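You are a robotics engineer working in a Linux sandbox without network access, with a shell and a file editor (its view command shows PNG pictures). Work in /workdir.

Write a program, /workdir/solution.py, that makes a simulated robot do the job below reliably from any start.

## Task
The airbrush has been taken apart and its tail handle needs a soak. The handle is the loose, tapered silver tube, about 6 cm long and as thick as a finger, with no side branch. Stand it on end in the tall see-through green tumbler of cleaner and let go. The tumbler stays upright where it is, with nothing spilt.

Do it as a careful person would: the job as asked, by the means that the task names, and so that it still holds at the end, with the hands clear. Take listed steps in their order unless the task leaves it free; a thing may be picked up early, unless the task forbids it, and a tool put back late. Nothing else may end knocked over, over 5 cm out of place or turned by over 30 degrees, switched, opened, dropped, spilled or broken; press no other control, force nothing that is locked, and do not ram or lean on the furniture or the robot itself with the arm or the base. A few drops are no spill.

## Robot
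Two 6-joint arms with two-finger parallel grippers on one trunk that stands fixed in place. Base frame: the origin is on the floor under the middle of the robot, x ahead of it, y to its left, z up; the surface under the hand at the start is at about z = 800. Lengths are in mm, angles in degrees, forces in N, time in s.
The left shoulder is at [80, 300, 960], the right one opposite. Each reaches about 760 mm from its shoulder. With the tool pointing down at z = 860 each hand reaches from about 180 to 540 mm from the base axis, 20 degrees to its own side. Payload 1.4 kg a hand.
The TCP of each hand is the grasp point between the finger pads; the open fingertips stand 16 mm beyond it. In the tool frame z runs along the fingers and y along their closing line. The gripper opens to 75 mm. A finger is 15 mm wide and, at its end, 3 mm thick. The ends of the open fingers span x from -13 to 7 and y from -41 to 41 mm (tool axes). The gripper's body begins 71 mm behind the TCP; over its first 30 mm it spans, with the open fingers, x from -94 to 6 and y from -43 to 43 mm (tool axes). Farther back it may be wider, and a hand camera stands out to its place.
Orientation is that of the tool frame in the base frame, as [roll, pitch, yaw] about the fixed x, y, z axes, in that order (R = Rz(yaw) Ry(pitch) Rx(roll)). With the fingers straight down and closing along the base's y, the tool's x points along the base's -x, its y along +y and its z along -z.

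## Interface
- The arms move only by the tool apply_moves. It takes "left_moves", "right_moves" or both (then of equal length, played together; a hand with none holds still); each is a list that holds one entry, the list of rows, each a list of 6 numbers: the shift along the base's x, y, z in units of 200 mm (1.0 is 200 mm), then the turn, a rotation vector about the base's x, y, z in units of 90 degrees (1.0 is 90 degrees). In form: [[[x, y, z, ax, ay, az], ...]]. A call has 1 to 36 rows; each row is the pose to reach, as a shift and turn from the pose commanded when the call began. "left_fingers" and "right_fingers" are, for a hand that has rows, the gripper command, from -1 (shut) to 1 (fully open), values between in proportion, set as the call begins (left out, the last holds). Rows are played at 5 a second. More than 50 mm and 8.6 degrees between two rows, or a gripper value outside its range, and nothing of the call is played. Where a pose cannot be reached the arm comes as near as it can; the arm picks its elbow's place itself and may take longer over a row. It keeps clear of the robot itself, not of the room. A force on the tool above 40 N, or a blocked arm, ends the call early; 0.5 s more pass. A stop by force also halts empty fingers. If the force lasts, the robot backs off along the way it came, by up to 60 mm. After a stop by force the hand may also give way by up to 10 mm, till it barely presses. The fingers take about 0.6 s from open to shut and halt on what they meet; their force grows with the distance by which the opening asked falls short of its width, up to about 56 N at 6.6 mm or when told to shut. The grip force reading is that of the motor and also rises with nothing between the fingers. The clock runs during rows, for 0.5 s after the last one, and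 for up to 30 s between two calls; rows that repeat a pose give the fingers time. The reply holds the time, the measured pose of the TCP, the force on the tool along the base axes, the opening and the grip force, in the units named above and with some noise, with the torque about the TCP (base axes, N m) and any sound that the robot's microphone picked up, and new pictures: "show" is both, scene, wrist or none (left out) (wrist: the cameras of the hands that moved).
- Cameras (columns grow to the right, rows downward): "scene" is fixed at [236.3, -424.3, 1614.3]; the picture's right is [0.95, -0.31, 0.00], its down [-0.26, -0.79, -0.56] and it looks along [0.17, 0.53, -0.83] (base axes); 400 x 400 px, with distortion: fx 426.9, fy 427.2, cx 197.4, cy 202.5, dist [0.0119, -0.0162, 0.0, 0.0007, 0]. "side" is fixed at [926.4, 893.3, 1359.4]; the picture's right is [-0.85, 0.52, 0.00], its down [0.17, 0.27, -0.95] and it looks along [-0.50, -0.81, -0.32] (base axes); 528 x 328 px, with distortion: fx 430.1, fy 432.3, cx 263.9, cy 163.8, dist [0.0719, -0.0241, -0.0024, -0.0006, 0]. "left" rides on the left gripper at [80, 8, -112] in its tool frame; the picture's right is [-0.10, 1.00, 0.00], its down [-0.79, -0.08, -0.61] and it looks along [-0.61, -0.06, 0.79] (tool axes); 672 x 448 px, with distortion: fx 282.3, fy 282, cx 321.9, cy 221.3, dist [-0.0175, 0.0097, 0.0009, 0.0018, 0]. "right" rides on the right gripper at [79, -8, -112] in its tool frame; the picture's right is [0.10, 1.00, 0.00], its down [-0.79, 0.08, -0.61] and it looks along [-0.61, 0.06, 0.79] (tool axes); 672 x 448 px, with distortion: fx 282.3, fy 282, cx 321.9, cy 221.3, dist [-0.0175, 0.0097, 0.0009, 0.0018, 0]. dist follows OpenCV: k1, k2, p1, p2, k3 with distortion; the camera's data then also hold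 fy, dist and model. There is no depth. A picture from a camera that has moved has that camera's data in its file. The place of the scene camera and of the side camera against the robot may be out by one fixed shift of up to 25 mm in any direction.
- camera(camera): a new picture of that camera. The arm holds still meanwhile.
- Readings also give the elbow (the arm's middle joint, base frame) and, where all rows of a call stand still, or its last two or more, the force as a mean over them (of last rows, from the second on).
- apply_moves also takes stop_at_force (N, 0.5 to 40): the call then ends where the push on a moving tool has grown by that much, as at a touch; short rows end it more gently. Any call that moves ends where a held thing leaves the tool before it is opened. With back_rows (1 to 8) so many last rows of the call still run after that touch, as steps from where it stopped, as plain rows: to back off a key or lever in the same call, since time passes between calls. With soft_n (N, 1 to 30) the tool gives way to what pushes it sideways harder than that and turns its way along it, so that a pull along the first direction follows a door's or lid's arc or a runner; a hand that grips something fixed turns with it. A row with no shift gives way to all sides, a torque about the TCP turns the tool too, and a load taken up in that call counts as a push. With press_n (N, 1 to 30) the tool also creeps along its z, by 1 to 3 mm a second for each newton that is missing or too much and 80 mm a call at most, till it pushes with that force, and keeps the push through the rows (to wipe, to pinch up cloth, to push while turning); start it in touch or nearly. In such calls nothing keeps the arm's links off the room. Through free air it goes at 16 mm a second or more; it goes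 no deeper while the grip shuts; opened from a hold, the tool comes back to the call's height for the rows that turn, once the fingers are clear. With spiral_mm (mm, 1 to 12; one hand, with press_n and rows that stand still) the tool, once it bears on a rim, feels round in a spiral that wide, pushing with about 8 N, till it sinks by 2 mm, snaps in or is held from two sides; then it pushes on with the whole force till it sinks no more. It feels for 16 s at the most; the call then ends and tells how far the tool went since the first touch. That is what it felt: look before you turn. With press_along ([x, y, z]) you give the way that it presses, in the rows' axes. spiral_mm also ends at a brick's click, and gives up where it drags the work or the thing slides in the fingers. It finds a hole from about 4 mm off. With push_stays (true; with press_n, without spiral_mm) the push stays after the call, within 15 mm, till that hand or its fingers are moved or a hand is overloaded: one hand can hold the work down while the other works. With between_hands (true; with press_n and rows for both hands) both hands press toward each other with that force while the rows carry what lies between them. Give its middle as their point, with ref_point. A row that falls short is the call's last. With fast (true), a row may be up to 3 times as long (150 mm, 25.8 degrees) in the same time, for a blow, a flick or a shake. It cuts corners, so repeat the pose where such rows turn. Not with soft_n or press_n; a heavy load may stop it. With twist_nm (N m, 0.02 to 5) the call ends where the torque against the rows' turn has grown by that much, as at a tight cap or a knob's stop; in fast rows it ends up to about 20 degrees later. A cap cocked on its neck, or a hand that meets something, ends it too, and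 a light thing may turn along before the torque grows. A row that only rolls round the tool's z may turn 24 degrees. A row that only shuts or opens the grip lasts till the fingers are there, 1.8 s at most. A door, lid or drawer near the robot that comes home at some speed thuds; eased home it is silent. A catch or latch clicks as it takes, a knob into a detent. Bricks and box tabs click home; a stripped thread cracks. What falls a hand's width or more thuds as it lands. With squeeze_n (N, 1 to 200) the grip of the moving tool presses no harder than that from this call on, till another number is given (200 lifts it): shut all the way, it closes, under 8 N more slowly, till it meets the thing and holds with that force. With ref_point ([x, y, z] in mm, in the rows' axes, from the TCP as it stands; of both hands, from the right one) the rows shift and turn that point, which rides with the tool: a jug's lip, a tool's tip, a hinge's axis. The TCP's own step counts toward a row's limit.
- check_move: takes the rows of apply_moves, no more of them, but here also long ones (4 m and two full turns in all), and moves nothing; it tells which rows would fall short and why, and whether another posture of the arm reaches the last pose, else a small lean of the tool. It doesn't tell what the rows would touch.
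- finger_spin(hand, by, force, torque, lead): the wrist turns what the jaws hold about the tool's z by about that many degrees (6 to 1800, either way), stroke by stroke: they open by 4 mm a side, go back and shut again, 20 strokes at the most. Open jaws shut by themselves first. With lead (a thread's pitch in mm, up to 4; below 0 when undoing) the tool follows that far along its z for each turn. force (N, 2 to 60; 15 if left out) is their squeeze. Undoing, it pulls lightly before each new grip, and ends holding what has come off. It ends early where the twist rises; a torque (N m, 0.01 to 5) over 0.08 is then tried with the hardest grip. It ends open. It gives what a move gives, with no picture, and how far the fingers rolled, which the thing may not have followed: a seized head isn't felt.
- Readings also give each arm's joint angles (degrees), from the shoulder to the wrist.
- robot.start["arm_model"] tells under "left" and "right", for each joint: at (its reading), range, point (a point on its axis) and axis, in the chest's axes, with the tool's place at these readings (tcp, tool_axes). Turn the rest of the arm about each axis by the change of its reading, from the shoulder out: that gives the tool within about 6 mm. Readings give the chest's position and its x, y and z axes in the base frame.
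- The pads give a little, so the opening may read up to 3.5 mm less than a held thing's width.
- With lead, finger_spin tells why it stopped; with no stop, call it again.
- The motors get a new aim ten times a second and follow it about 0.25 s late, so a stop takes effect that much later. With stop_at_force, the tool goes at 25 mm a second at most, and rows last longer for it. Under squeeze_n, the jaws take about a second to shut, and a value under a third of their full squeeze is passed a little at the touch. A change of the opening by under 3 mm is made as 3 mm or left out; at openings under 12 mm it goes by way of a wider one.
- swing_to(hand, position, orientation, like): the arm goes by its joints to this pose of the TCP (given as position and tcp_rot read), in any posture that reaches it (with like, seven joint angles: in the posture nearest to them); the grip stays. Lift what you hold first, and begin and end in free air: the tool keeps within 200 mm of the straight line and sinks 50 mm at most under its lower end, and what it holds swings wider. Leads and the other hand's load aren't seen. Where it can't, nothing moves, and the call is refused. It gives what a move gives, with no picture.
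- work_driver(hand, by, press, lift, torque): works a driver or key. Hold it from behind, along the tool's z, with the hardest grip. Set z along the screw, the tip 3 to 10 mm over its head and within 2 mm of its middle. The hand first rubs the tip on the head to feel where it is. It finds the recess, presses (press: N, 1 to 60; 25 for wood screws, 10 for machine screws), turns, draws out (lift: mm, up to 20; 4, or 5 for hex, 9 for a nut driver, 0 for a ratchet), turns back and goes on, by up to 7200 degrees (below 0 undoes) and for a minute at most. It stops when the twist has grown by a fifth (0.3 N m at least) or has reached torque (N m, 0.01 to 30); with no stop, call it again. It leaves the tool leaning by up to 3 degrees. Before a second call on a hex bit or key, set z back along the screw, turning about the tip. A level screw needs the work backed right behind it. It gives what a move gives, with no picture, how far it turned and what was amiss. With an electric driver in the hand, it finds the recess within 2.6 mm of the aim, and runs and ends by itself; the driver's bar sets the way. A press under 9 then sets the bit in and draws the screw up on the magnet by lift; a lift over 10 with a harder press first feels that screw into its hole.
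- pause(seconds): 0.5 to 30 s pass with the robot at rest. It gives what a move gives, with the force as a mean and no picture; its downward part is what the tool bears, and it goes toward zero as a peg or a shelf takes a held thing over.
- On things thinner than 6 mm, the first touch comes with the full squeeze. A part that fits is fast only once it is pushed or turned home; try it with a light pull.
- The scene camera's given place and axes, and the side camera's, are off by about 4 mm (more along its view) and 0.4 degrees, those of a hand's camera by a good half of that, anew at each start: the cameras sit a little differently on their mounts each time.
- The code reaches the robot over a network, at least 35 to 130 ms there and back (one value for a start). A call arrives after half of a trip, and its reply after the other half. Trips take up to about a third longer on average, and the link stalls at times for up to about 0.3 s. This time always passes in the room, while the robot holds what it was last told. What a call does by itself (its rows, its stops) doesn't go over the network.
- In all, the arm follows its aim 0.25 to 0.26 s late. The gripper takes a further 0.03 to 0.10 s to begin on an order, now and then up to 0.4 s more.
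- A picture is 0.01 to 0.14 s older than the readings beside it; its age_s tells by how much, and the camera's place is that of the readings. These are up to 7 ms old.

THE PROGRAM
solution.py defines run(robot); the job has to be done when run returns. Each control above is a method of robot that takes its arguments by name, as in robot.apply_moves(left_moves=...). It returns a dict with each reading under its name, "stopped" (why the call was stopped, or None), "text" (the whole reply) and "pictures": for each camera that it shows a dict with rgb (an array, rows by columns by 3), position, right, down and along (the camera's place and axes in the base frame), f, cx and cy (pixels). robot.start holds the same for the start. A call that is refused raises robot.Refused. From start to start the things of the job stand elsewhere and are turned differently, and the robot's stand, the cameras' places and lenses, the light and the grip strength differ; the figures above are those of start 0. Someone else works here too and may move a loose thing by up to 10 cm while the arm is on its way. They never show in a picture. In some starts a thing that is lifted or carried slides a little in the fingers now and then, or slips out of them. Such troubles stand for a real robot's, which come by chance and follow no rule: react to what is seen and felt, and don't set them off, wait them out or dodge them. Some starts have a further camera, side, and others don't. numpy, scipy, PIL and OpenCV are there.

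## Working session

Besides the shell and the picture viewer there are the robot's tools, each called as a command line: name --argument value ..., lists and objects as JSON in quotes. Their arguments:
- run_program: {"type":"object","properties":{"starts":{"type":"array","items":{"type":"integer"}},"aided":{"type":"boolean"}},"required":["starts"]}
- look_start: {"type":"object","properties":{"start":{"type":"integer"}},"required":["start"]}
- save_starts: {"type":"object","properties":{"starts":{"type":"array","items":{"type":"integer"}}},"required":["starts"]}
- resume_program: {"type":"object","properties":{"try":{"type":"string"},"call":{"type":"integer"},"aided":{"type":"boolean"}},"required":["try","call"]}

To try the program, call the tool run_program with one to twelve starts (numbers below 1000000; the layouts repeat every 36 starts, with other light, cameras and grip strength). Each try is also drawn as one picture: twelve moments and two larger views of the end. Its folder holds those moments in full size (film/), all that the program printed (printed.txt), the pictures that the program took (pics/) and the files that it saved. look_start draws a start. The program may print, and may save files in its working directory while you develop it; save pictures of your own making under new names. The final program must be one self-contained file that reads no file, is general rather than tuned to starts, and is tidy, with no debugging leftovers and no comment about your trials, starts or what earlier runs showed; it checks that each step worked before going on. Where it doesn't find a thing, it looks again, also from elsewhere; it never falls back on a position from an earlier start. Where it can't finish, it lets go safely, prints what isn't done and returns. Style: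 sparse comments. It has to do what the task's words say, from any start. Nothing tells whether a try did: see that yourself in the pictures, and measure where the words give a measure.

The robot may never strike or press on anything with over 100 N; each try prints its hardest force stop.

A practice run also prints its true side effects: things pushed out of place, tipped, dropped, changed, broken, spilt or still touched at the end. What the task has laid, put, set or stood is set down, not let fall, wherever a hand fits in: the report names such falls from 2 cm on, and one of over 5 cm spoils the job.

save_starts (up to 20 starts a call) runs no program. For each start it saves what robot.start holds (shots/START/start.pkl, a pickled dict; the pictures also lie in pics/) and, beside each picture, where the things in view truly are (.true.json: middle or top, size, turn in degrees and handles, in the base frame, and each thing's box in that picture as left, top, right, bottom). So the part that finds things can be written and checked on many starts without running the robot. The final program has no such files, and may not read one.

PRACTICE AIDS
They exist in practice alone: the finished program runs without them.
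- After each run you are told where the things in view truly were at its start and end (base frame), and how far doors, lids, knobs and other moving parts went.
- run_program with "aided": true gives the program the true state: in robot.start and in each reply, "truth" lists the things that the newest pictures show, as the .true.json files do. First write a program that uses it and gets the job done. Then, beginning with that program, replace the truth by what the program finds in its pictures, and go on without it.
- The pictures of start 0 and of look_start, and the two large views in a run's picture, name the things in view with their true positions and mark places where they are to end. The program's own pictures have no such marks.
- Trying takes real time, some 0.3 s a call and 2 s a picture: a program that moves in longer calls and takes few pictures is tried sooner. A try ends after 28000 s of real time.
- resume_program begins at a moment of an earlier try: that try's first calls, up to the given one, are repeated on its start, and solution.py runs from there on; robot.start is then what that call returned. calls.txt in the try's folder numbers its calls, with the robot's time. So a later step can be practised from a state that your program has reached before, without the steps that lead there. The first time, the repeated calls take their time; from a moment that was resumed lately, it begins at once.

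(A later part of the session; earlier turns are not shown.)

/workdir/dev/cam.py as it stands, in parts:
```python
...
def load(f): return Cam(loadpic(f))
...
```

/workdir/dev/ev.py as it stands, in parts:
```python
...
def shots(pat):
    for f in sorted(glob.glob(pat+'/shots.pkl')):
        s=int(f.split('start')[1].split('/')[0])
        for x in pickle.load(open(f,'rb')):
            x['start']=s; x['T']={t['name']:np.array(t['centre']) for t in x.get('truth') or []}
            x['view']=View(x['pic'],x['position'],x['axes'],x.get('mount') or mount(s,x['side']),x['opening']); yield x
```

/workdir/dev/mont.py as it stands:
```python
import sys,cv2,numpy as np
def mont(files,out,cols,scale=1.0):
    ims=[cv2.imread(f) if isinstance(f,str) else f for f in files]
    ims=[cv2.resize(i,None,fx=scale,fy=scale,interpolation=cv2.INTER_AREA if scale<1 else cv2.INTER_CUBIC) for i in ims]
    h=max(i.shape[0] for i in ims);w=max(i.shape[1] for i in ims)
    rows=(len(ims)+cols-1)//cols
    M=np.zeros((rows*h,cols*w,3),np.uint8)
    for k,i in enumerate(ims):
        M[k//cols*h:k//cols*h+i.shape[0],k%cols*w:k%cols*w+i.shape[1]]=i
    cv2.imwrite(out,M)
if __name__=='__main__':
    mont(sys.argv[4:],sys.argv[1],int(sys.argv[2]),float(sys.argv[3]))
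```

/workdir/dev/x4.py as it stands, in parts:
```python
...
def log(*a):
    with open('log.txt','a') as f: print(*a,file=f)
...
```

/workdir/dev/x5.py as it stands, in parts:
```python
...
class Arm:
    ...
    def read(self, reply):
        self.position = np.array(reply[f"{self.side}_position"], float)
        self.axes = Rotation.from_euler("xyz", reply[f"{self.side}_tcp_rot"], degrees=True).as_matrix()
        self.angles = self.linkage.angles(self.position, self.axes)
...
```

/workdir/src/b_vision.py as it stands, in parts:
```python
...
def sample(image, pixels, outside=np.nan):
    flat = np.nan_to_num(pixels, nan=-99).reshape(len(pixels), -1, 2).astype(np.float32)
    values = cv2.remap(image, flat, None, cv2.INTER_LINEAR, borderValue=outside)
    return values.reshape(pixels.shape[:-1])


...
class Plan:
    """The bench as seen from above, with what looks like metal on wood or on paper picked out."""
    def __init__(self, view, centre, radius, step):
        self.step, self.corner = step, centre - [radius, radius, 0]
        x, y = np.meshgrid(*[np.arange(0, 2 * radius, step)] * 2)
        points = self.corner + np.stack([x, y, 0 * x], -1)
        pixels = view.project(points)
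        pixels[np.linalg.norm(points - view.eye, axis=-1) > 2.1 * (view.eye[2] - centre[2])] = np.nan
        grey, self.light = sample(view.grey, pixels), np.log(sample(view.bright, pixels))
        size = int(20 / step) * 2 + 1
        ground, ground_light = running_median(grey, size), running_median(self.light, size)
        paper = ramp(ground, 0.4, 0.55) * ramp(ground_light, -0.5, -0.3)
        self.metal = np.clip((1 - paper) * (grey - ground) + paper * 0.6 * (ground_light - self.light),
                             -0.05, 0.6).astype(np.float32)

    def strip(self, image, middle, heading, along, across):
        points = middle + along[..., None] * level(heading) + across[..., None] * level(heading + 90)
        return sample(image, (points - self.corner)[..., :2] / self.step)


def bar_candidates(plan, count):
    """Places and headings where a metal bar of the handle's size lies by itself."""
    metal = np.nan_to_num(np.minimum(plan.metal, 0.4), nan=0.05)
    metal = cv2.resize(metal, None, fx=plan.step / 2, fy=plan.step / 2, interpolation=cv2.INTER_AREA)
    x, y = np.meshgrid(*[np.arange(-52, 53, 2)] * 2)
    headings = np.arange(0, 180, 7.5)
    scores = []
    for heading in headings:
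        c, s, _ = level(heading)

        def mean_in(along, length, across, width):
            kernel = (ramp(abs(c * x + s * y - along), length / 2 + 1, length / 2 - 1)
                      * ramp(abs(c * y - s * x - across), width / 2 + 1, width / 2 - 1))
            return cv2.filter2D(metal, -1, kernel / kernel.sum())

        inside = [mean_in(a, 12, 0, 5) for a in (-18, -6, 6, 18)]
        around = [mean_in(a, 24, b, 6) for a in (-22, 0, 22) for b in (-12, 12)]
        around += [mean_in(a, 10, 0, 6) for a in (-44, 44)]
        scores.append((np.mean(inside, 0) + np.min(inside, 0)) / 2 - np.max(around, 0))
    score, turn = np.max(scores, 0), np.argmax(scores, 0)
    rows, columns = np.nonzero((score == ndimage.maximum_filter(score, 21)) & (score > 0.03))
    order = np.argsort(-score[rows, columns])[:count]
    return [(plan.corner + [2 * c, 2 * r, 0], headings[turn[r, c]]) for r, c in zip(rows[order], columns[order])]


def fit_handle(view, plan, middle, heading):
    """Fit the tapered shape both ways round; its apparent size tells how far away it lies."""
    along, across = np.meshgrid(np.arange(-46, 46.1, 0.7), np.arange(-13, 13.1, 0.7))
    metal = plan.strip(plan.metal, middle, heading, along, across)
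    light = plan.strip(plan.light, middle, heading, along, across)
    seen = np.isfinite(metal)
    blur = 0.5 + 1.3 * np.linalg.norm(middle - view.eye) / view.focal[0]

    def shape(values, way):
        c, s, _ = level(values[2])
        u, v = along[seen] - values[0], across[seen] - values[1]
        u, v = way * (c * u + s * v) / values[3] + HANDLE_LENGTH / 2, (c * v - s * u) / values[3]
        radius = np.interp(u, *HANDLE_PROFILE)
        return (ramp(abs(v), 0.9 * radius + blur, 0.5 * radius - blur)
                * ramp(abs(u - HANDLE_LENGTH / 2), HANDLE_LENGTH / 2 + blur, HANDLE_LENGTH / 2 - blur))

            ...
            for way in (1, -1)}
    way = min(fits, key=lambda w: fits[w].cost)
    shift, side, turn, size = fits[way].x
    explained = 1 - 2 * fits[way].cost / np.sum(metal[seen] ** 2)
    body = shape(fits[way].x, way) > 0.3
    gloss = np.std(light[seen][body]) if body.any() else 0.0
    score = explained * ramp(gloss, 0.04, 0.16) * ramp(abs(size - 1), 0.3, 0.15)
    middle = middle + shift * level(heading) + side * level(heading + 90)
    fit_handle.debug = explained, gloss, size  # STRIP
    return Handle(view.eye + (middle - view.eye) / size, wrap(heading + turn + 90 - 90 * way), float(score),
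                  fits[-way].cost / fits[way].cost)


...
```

run_program --starts '[10]' --aided true

```text
start 10: the program ran to its end; ended at 80 s after 86 calls; force stops 0; side effects: none; picture: runs/007_start10/film.png
truly, at the start (base frame, mm): airbrush handle middle [530.0, -6.0, 805.0], turned 0.0 degrees; rinse tumbler middle [415.0, 221.0, 846.0], turned 40.0 degrees; air valve middle [736.0, 269.0, 806.0], turned 51.0 degrees; top drawer middle [518.0, -350.0, 537.0], slid to 0.0 (shut 0.0, open 315.0); airbrush body middle [756.0, 203.0, 808.0], turned 101.0 degrees; blank toy head middle [730.0, -485.0, 914.0], turned -90.0 degrees; blank vinyl toy middle [730.0, -485.0, 855.0], turned -90.0 degrees; turntable plate middle [730.0, -485.0, 819.0], turned to 0.0 degrees (shut 0.0, open 360.0); painting turntable middle [730.0, -485.0, 807.0], turned -90.0 degrees; needle guide middle [779.0, 261.0, 803.0], turned -174.0 degrees; needle case middle [784.0, 345.0, 808.0], turned 69.0 degrees; big cleaning brush middle [739.0, 70.0, 804.0], turned -4.0 degrees; small plastic cup middle [767.0, 148.0, 816.0], turned -90.0 degrees; needle spring middle [792.0, 253.0, 803.0], turned 8.0 degrees; paper towel middle [775.0, 169.0, 803.0], its own corners [[650.0, 306.0, 800.0], [647.0, 52.0, 800.0], [899.0, 23.0, 800.0], [894.0, 290.0, 833.0]], 100% lying open; small cleaning brush middle [724.0, 83.0, 803.0], turned -51.0 degrees
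truly, at the end (base frame, mm): airbrush handle middle [530.0, -6.0, 805.0], turned 0.0 degrees; rinse tumbler middle [415.0, 221.0, 846.0], turned 40.0 degrees; blank toy head middle [730.0, -485.0, 914.0], turned -90.0 degrees; blank vinyl toy middle [730.0, -485.0, 855.0], turned -90.0 degrees; turntable plate middle [730.0, -485.0, 819.0], turned to 0.0 degrees (shut 0.0, open 360.0); painting turntable middle [730.0, -485.0, 807.0], turned -90.0 degrees; air valve middle [736.0, 269.0, 806.0], turned 51.0 degrees; pliers middle [797.0, -63.0, 805.0], turned -73.0 degrees; sculpting spatula middle [789.0, -27.0, 802.0], turned -84.0 degrees; pliers handle middle [804.0, -48.0, 806.0], turned to -0.0 degrees (shut 0.0, open 28.0); steel pick middle [781.0, -17.0, 803.0], turned -85.0 degrees; wooden clay tool middle [774.0, 1.0, 805.0], turned -94.0 degrees; spout cap middle [868.0, -165.0, 931.0], turned -90.0 degrees; unsanded toy head middle [900.0, -305.0, 890.0], turned -80.0 degrees; soft side of the wash bottle middle [905.0, -202.0, 866.0], slid to -0.0 (shut 0.0, open 5.0); airbrush body middle [756.0, 203.0, 808.0], turned 101.0 degrees
truly, parts that move: top drawer slides from 0 (shut) to 315 (open) mm: 0 at the start, 0 to 0 on the way, 0 at the end; turntable plate turns from 0 (shut) to 360 (open) degrees: 0 at the start, 0 to 0 on the way, 0 at the end; pliers handle turns from 0 (shut) to 28 (open) degrees: -0 at the start, -0 to -0 on the way, -0 at the end; soft side of the wash bottle slides from 0 (shut) to 5 (open) mm: -0 at the start, -0 to -0 on the way, -0 at the end
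```

```bash
cd /workdir && python3 - <<'E'
import pickle,numpy as np,glob
np.set_printoptions(precision=2,suppress=True,linewidth=200,floatmode='fixed',sign=' ')
L=pickle.load(open(sorted(glob.glob('runs/*_start10/log.pkl'))[-1],'rb'))
q=L[1][1]
for i,(t,g,a,j) in enumerate(L[1:]):
    if i<16 or 24<=i<52 or i>62: print('%.1f %5.1f'%(t,(g-q)[0]),a-q, g-a if i>62 else '')
E
```

```text
6.3   0.0 [-0.19 -0.58  0.59  0.39 -0.25  0.15] 
7.1   0.0 [-0.19 -0.58  0.59  0.39 -0.25  0.15] 
9.8   0.0 [-0.18 -0.54  0.49  0.45 -0.24  0.16] 
16.6   0.0 [-0.14 -0.54  0.48  0.36 -0.21  0.18] 
17.4   0.0 [-0.13 -0.54  0.48  0.36 -0.20  0.19] 
18.1   0.1 [-0.07 -0.40  0.35  0.05 -0.13  0.16] 
18.9   0.2 [-0.07 -0.22  0.26  0.26 -0.23  0.16] 
19.6   0.3 [-0.04 -0.19  0.29  0.20 -0.22  0.18] 
20.4   0.4 [ 0.17 -0.09  0.44  0.25 -0.01  0.19] 
21.2   0.5 [ 0.18 -0.09  0.43  0.25  0.00  0.20] 
21.9   0.6 [ 0.39 -0.02  0.47  0.35  0.42  0.42] 
22.7   0.7 [ 0.49 -0.06  0.86  0.31  0.49  0.49] 
23.5   0.8 [ 0.53  0.12  0.89  0.49  0.50  0.53] 
24.3   0.9 [ 0.56  0.35  0.86  0.49  0.53  0.56] 
25.1   1.0 [ 0.76  0.41  0.92  0.49  0.77  0.91] 
25.9   1.1 [ 1.02  0.58  1.11  0.74  1.00  0.97] 
32.7   2.0 [ 1.70  1.61  1.96  2.07  1.63  1.64] 
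33.5   1.9 [ 1.69  1.56  2.00  1.88  1.56  1.55] 
34.2   1.8 [ 1.71  1.59  2.01  1.85  1.64  1.64] 
35.0   1.7 [ 1.67  1.65  1.82  1.78  1.62  1.60] 
35.8   1.6 [ 1.61  1.62  1.82  1.71  1.65  1.63] 
36.5   1.5 [ 1.55  1.55  1.82  1.77  1.61  1.58] 
37.3   1.4 [ 1.48  1.57  1.61  1.56  1.55  1.59] 
38.1   1.3 [ 1.43  1.60  1.52  1.62  1.52  1.55] 
38.8   1.2 [ 1.41  1.57  1.35  1.62  1.58  1.61] 
39.6   1.1 [ 1.22  1.51  1.40  1.52  1.05  1.24] 
40.3   1.0 [ 1.25  1.43  1.44  1.15  1.08  1.25] 
41.1   0.9 [ 1.12  1.50  1.42  1.11  1.06  1.23] 
41.9   0.8 [ 1.14  1.46  1.32  1.04  1.08  1.24] 
42.6   0.7 [ 1.10  1.42  0.90  1.10  1.14  1.27] 
43.4   0.6 [ 0.93  1.41  0.89  0.92  0.85  0.85] 
44.1   0.5 [ 0.87  1.40  0.91  0.91  0.87  0.88] 
44.9   0.4 [ 0.80  1.23  0.79  0.59  0.91  0.89] 
45.7   0.3 [ 0.65  1.01  0.59  0.51  0.82  0.77] 
46.4   0.2 [ 0.42  0.77  0.47  0.37  0.48  0.31] 
47.2   0.1 [ 0.34  0.81  0.32  0.48  0.53  0.26] 
47.9  -0.0 [ 0.24  0.65  0.28  0.27  0.40  0.32] 
48.7  -0.1 [ 0.15  0.49  0.27  0.04  0.18 -0.10] 
49.5  -0.2 [ 0.02  0.44  0.22  0.04 -0.04 -0.12] 
50.2  -0.3 [-0.12  0.45 -0.30  0.06 -0.09 -0.08] 
51.0  -0.4 [-0.08  0.23 -0.33 -0.39  0.05 -0.06] 
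51.7  -0.5 [-0.09  0.23 -0.33 -0.40  0.04 -0.07] 
52.5  -0.6 [-0.40  0.11 -0.64 -0.67 -0.49 -0.55] 
53.3  -0.7 [-0.64  0.04 -0.54 -0.51 -0.64 -0.51] 
62.4  -1.9 [-1.64 -1.19 -1.52 -2.09 -1.65 -1.63] [-0.26 -0.71 -0.38  0.19 -0.25 -0.27]
63.2  -2.0 [-1.69 -1.15 -1.84 -1.80 -1.68 -1.65] [-0.31 -0.85 -0.16 -0.20 -0.32 -0.35]
64.0  -2.0 [-1.69 -1.22 -1.71 -1.97 -1.69 -1.65] [-0.31 -0.78 -0.29 -0.03 -0.31 -0.35]
64.7  -2.0 [-1.69 -1.22 -1.73 -1.95 -1.69 -1.65] [-0.31 -0.78 -0.27 -0.05 -0.31 -0.35]
65.8   2.0 [ 1.93  1.56  1.47  1.43  1.70  2.05] [ 0.07  0.44  0.53  0.57  0.30 -0.05]
66.5   2.0 [ 1.96  1.62  1.57  1.57  1.74  2.02] [ 0.04  0.38  0.43  0.43  0.26 -0.02]
67.3   2.0 [ 1.96  1.60  1.61  1.54  1.74  2.02] [ 0.04  0.40  0.39  0.46  0.26 -0.02]
68.1   1.0 [ 1.52  1.48  1.62  1.04  1.30  1.38] [-0.52 -0.48 -0.62 -0.04 -0.30 -0.38]
68.8   0.0 [ 0.26  0.82  0.87 -0.18  0.27  0.20] [-0.26 -0.82 -0.87  0.18 -0.27 -0.20]
69.6  -1.0 [-0.69 -0.18 -0.17 -1.06 -0.60 -0.48] [-0.31 -0.82 -0.83  0.06 -0.40 -0.52]
70.3  -2.0 [-1.75 -1.18 -1.43 -1.58 -1.54 -1.64] [-0.25 -0.82 -0.57 -0.42 -0.46 -0.36]
71.1  -3.0 [-2.67 -2.24 -2.27 -2.67 -2.51 -2.52] [-0.33 -0.76 -0.73 -0.33 -0.49 -0.48]
71.9  -2.0 [-2.31 -2.24 -1.90 -2.74 -2.37 -2.15] [ 0.31  0.24 -0.10  0.74  0.37  0.15]
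72.6  -1.0 [-1.21 -1.66 -1.38 -1.26 -1.32 -1.30] [ 0.21  0.66  0.38  0.26  0.32  0.30]
73.4   0.0 [-0.25 -0.57 -0.36 -0.37 -0.20 -0.38] [ 0.25  0.57  0.36  0.37  0.20  0.38]
74.2   1.0 [ 0.82  0.30  0.82  0.40  0.78  0.80] [ 0.18  0.70  0.18  0.60  0.22  0.20]
75.1   2.0 [ 1.65  1.22  2.36  2.07  1.69  1.60] [ 0.35  0.78 -0.36 -0.07  0.31  0.40]
75.9   3.0 [ 2.68  2.20  2.94  2.45  2.57  2.46] [ 0.32  0.80  0.06  0.55  0.43  0.54]
77.0  -3.0 [-2.54 -2.61 -2.23 -2.94 -2.40 -2.19] [-0.46 -0.39 -0.77 -0.06 -0.60 -0.81]
77.8  -3.0 [-2.58 -2.59 -2.28 -2.91 -2.43 -2.21] [-0.42 -0.41 -0.72 -0.09 -0.57 -0.79]
79.0   3.0 [ 2.79  2.86  1.95  2.98  2.52  2.79] [ 0.21  0.14  1.05  0.02  0.48  0.21]
79.7   3.0 [ 2.79  2.84  1.98  2.97  2.53  2.79] [ 0.21  0.16  1.02  0.03  0.47  0.21]
```

```bash
cd /workdir && python3 - <<'E'
import sys;sys.path[:0]=['dev','src']
from ev import *
fs=['runs/003_start0/pics/%03d_right.png'%i for i in (22,28,32,36,38,45)]+['runs/004_start0/pics/%03d_right.png'%i for i in (53,59,69,76,78,80)]
mont([cv2.imread(f)[0:330,150:500] for f in fs],'view/a.png',4,1.1)
E
```

```text
(no output)
```

View /workdir/view/a.png

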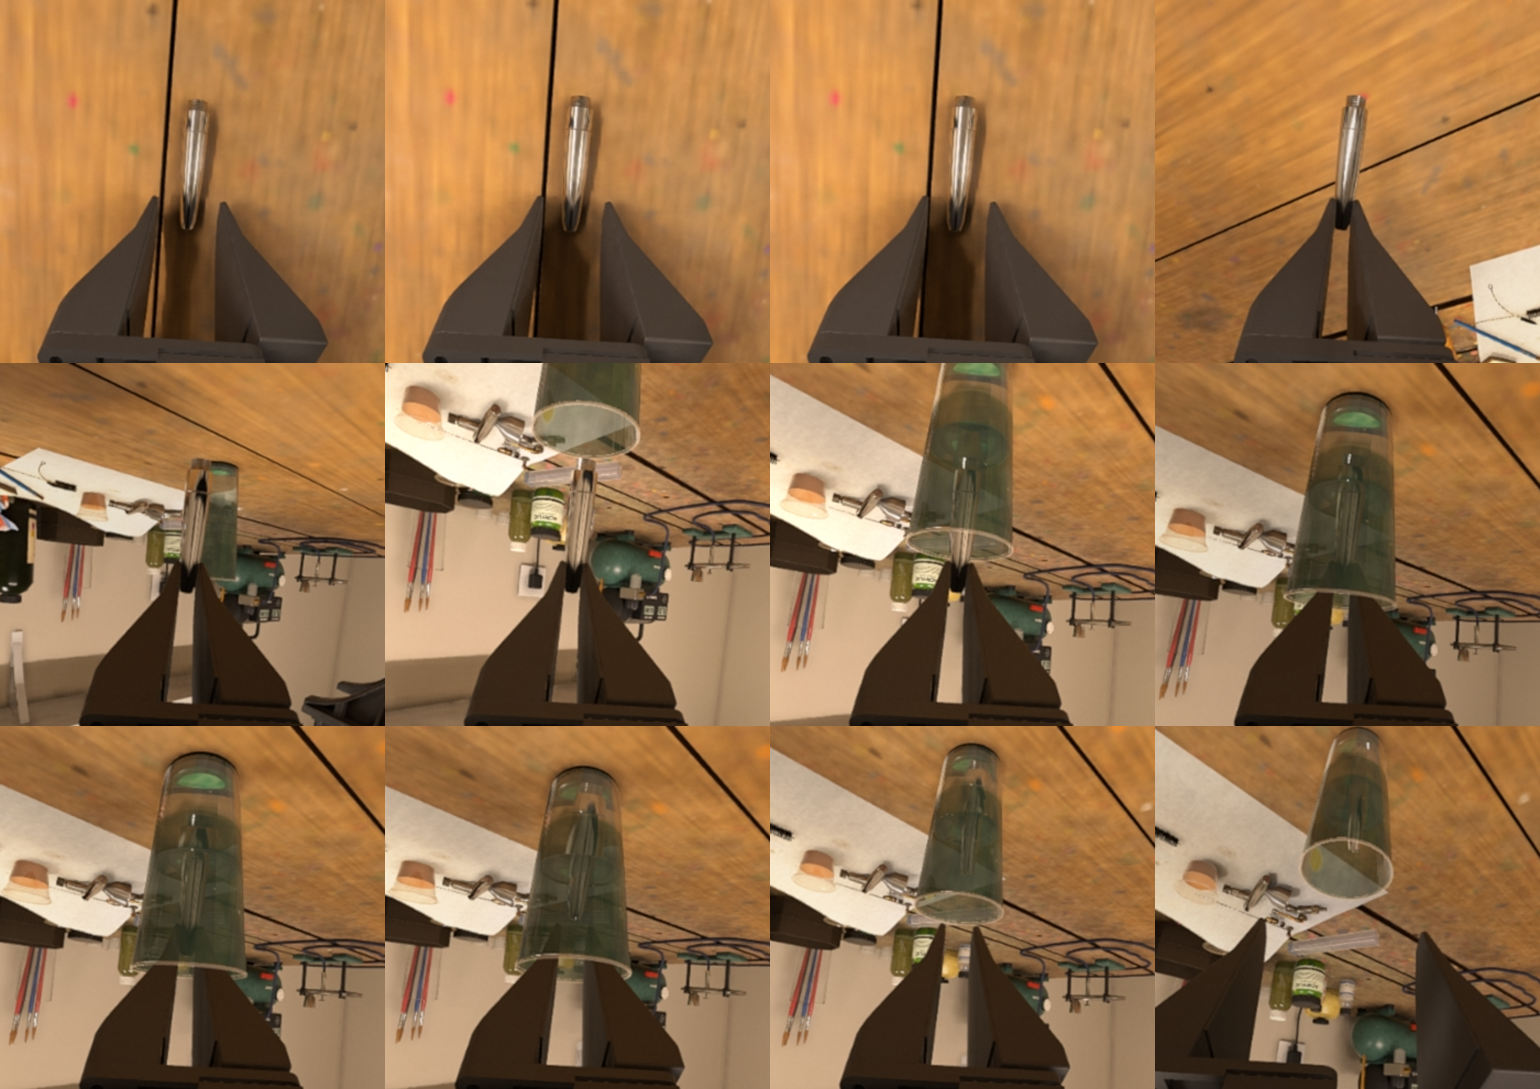

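```bash
cd /workdir && python3 - <<'E'
import re
s=open('src/b_vision.py').read()
s=s.replace("""        grey, self.light = sample(view.grey, pixels), np.log(sample(view.bright, pixels))
""","""        grey, self.light = sample(view.grey, pixels), np.log(sample(view.bright, pixels))
        self.grey = grey
""")
s=s.replace("""    order = np.argsort(-score[rows, columns])[:count]
""","""    order = np.argsort(-score[rows, columns])[:count]
    bar_candidates.debug = score[rows, columns][order]  # STRIP
""")
s=s.replace("""    fit_handle.debug = explained, gloss, size  # STRIP
""","""    fit_handle.debug = explained, gloss, size, np.percentile(plan.strip(plan.grey, middle0, heading, along, across)[seen][body], 80) if body.any() else 0, body.sum()  # STRIP
""")
s=s.replace("""    seen = np.isfinite(metal)
""","""    seen = np.isfinite(metal)
    middle0 = middle  # STRIP
""")
open('src/b_vision.py','w').write(s)
E
cat > dev/t5.py <<'E'
from ev import *
for x in shots(sys.argv[1]):
    if x['tag'] not in sys.argv[2:]: continue
    v=x['view'];T=x['T'].get('airbrush handle',np.zeros(3)); t0=time.time()
    c,r=(np.array([v.position[0]+100,v.position[1],805]),400) if x['tag']=='survey' else (T,140)
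    plan=Plan(v,c,r,max(.5,r/320))
    print(x['start'],x['side'][0],x['tag'])
    for cand,b in zip(bar_candidates(plan,4),bar_candidates.debug):
        h=fit_handle(v,plan,*cand)
        if fit_handle.debug[0]>.5: print('   ','*' if np.linalg.norm(cand[0]-T)<70 else ' ',cand[0][:2],f'bar{b:.2f} hd{h.heading:.0f} tp{h.taper:.2f} '+'ex%.2f gl%.2f sz%.2f grey%.2f n%d'%fit_handle.debug)
E
python3 dev/t5.py 'runs/005*' survey above
```

```text
1 l survey
      [ 641.8  495.4] bar0.30 hd167 tp1.05 ex0.73 gl0.29 sz1.18 grey0.83 n1727
    * [523.8 -54.6] bar0.29 hd91 tp1.02 ex0.90 gl0.17 sz0.99 grey0.48 n1148
      [ 715.8  485.4] bar0.23 hd-1 tp1.15 ex0.93 gl0.30 sz1.18 grey0.77 n1699
      [ 797.8  389.4] bar0.21 hd-66 tp1.09 ex0.87 gl0.13 sz0.78 grey0.41 n546
1 r survey
    * [522.9 -63.5] bar0.34 hd82 tp1.11 ex0.94 gl0.10 sz1.01 grey0.70 n1197
      [ 340.9  100.5] bar0.26 hd91 tp1.12 ex0.93 gl0.10 sz1.85 grey0.59 n2746
      [ 834.9 -141.5] bar0.23 hd-180 tp1.07 ex0.86 gl0.17 sz1.09 grey0.47 n907
      [804.9 -83.5] bar0.17 hd164 tp1.02 ex0.55 gl0.38 sz0.94 grey0.81 n617
1 r above
    * [534.0 -58.0] bar0.34 hd86 tp1.61 ex0.94 gl0.30 sz1.00 grey0.66 n1084
      [ 668.0   44.0] bar0.18 hd-132 tp1.04 ex0.84 gl0.05 sz1.01 grey0.77 n323
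      [668.0 -14.0] bar0.09 hd146 tp1.24 ex0.60 gl0.09 sz0.96 grey0.75 n579
10 l survey
    * [541.7 -21.7] bar0.34 hd89 tp1.39 ex0.92 gl0.13 sz1.01 grey0.53 n1211
      [ 335.7 -105.7] bar0.31 hd-92 tp1.16 ex0.95 gl0.20 sz1.41 grey0.59 n1591
      [ 815.7  100.3] bar0.18 hd-107 tp1.00 ex0.71 gl0.03 sz1.32 grey0.70 n579
      [339.7 -39.7] bar0.17 hd-91 tp1.02 ex0.93 gl0.35 sz1.50 grey0.62 n1331
10 r survey
    * [ 548.8    5.4] bar0.36 hd86 tp1.17 ex0.96 gl0.11 sz1.10 grey0.70 n1424
      [ 342.8   23.4] bar0.19 hd92 tp1.17 ex0.94 gl0.18 sz1.87 grey0.61 n2882
      [ 682.8  259.4] bar0.16 hd-107 tp1.51 ex0.89 gl0.05 sz1.33 grey0.76 n400
      [344.8 -42.6] bar0.15 hd91 tp1.45 ex0.95 gl0.28 sz1.52 grey0.50 n1603
10 r above
    * [ 530.0    2.0] bar0.36 hd90 tp1.61 ex0.95 gl0.25 sz1.03 grey0.66 n1151
      [ 668.0   60.0] bar0.16 hd150 tp1.25 ex0.68 gl0.09 sz0.94 grey0.73 n404
      [ 668.0  102.0] bar0.12 hd-128 tp1.06 ex0.84 gl0.07 sz1.04 grey0.74 n317
2 l survey
      [ 725.4  494.1] bar0.27 hd-53 tp1.29 ex0.94 gl0.19 sz1.35 grey0.61 n1369
      [ 331.4 -101.9] bar0.26 hd-87 tp1.07 ex0.87 gl0.03 sz1.31 grey0.60 n820
      [ 359.4 -123.9] bar0.25 hd88 tp1.12 ex0.81 gl0.24 sz1.82 grey1.20 n2398
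    * [559.4 -99.9] bar0.19 hd83 tp1.06 ex0.83 gl0.20 sz0.98 grey0.40 n1151
2 r survey
    * [ 579.2 -122.4] bar0.29 hd86 tp1.22 ex0.97 gl0.11 sz1.26 grey0.68 n1171
      [ 817.2 -138.4] bar0.26 hd-179 tp1.29 ex0.94 gl0.21 sz1.35 grey0.50 n1514
      [ 383.2  101.6] bar0.22 hd89 tp1.35 ex0.78 gl0.26 sz1.42 grey0.60 n2045
      [779.2 -88.4] bar0.21 hd22 tp1.03 ex0.80 gl0.27 sz1.73 grey0.85 n1762
2 r above
    * [ 580.0 -102.0] bar0.33 hd88 tp1.52 ex0.94 gl0.24 sz0.97 grey0.67 n1015
      [698.0 -58.0] bar0.09 hd132 tp1.15 ex0.57 gl0.09 sz0.99 grey0.74 n895
      [ 706.0    8.0] bar0.06 hd-130 tp1.08 ex0.83 gl0.06 sz1.04 grey0.75 n342
3 l survey
      [ 702.7  449.4] bar0.33 hd172 tp1.07 ex0.80 gl0.28 sz1.25 grey0.77 n1975
      [ 714.7  505.4] bar0.32 hd148 tp1.11 ex0.88 gl0.29 sz1.24 grey0.75 n1812
      [ 662.7  477.4] bar0.32 hd126 tp1.02 ex0.78 gl0.23 sz1.37 grey0.68 n2344
      [ 644.7  513.4] bar0.30 hd-70 tp1.01 ex0.82 gl0.24 sz1.28 grey0.68 n1897
3 r survey
    * [538.1 -92.8] bar0.31 hd89 tp1.54 ex0.94 gl0.12 sz1.23 grey0.70 n1499
      [ 332.1  103.2] bar0.26 hd97 tp1.03 ex0.90 gl0.11 sz1.48 grey0.54 n1476
      [638.1 -12.8] bar0.23 hd-151 tp1.21 ex0.85 gl0.15 sz1.61 grey0.69 n1363
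      [ 756.1  127.2] bar0.08 hd-170 tp1.07 ex0.56 gl0.14 sz1.03 grey0.65 n1074
3 r above
    * [528.0 -98.0] bar0.35 hd92 tp1.54 ex0.93 gl0.26 sz1.01 grey0.68 n1110
      [668.0 -36.0] bar0.29 hd172 tp1.00 ex0.56 gl0.15 sz0.98 grey0.77 n659
      [602.0 -12.0] bar0.20 hd-34 tp1.32 ex0.73 gl0.15 sz1.72 grey0.81 n1451
      [ 668.0    2.0] bar0.17 hd-133 tp1.77 ex0.87 gl0.09 sz1.29 grey0.61 n435
7 l survey
      [ 631.0  537.1] bar0.32 hd-77 tp1.16 ex0.88 gl0.23 sz1.05 grey0.64 n1099
      [ 611.0  469.1] bar0.31 hd117 tp1.02 ex0.77 gl0.23 sz1.31 grey0.65 n2129
      [ 645.0  437.1] bar0.29 hd165 tp1.03 ex0.75 gl0.27 sz1.24 grey0.70 n1888
      [ 595.0  515.1] bar0.29 hd-78 tp1.11 ex0.86 gl0.23 sz1.19 grey0.66 n1686
7 r survey
      [ 350.4 -106.4] bar0.17 hd91 tp1.34 ex0.93 gl0.22 sz1.53 grey0.40 n1694
      [348.4 -72.4] bar0.16 hd92 tp1.29 ex0.92 gl0.12 sz1.62 grey0.40 n2339
      [ 704.4  225.6] bar0.15 hd-86 tp1.31 ex0.83 gl0.06 sz1.34 grey0.89 n420
      [ 590.4  149.6] bar0.13 hd168 tp1.24 ex0.71 gl0.22 sz1.59 grey0.60 n2323
7 r above
    * [ 532.0 -102.0] bar0.35 hd90 tp1.45 ex0.93 gl0.23 sz1.00 grey0.68 n1083
      [668.0 -44.0] bar0.18 hd150 tp1.23 ex0.65 gl0.05 sz0.93 grey0.85 n416
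      [ 668.0    2.0] bar0.16 hd-130 tp1.13 ex0.84 gl0.03 sz1.06 grey0.87 n339
    * [534.0 -52.0] bar0.06 hd-24 tp1.11 ex0.51 gl0.21 sz1.09 grey0.18 n1291
9 l survey
      [336.9 -87.4] bar0.29 hd-92 tp1.12 ex0.94 gl0.19 sz1.63 grey0.59 n2007
    * [536.9 -51.4] bar0.27 hd-91 tp1.02 ex0.90 gl0.17 sz0.98 grey0.46 n1142
      [ 672.9  248.6] bar0.25 hd-162 tp1.18 ex0.79 gl0.36 sz1.84 grey0.78 n1471
      [338.9 -37.4] bar0.18 hd-92 tp1.30 ex0.95 gl0.28 sz1.53 grey0.60 n1783
9 r survey
    * [528.1 -42.4] bar0.37 hd88 tp1.09 ex0.94 gl0.09 sz1.05 grey0.69 n1283
      [ 328.1   95.6] bar0.15 hd-91 tp1.06 ex0.91 gl0.10 sz1.07 grey0.54 n307
      [ 678.1  259.6] bar0.14 hd67 tp1.34 ex0.85 gl0.12 sz0.97 grey0.65 n192
      [ 494.1  259.6] bar0.13 hd71 tp1.20 ex0.62 gl0.08 sz1.01 grey0.26 n347
9 r above
    * [530.0 -50.0] bar0.35 hd92 tp1.75 ex0.94 gl0.25 sz1.03 grey0.66 n1144
      [ 668.0   50.0] bar0.18 hd-132 tp1.13 ex0.83 gl0.05 sz1.06 grey0.79 n333
      [ 668.0   12.0] bar0.17 hd150 tp1.25 ex0.62 gl0.09 sz0.98 grey0.76 n500
```

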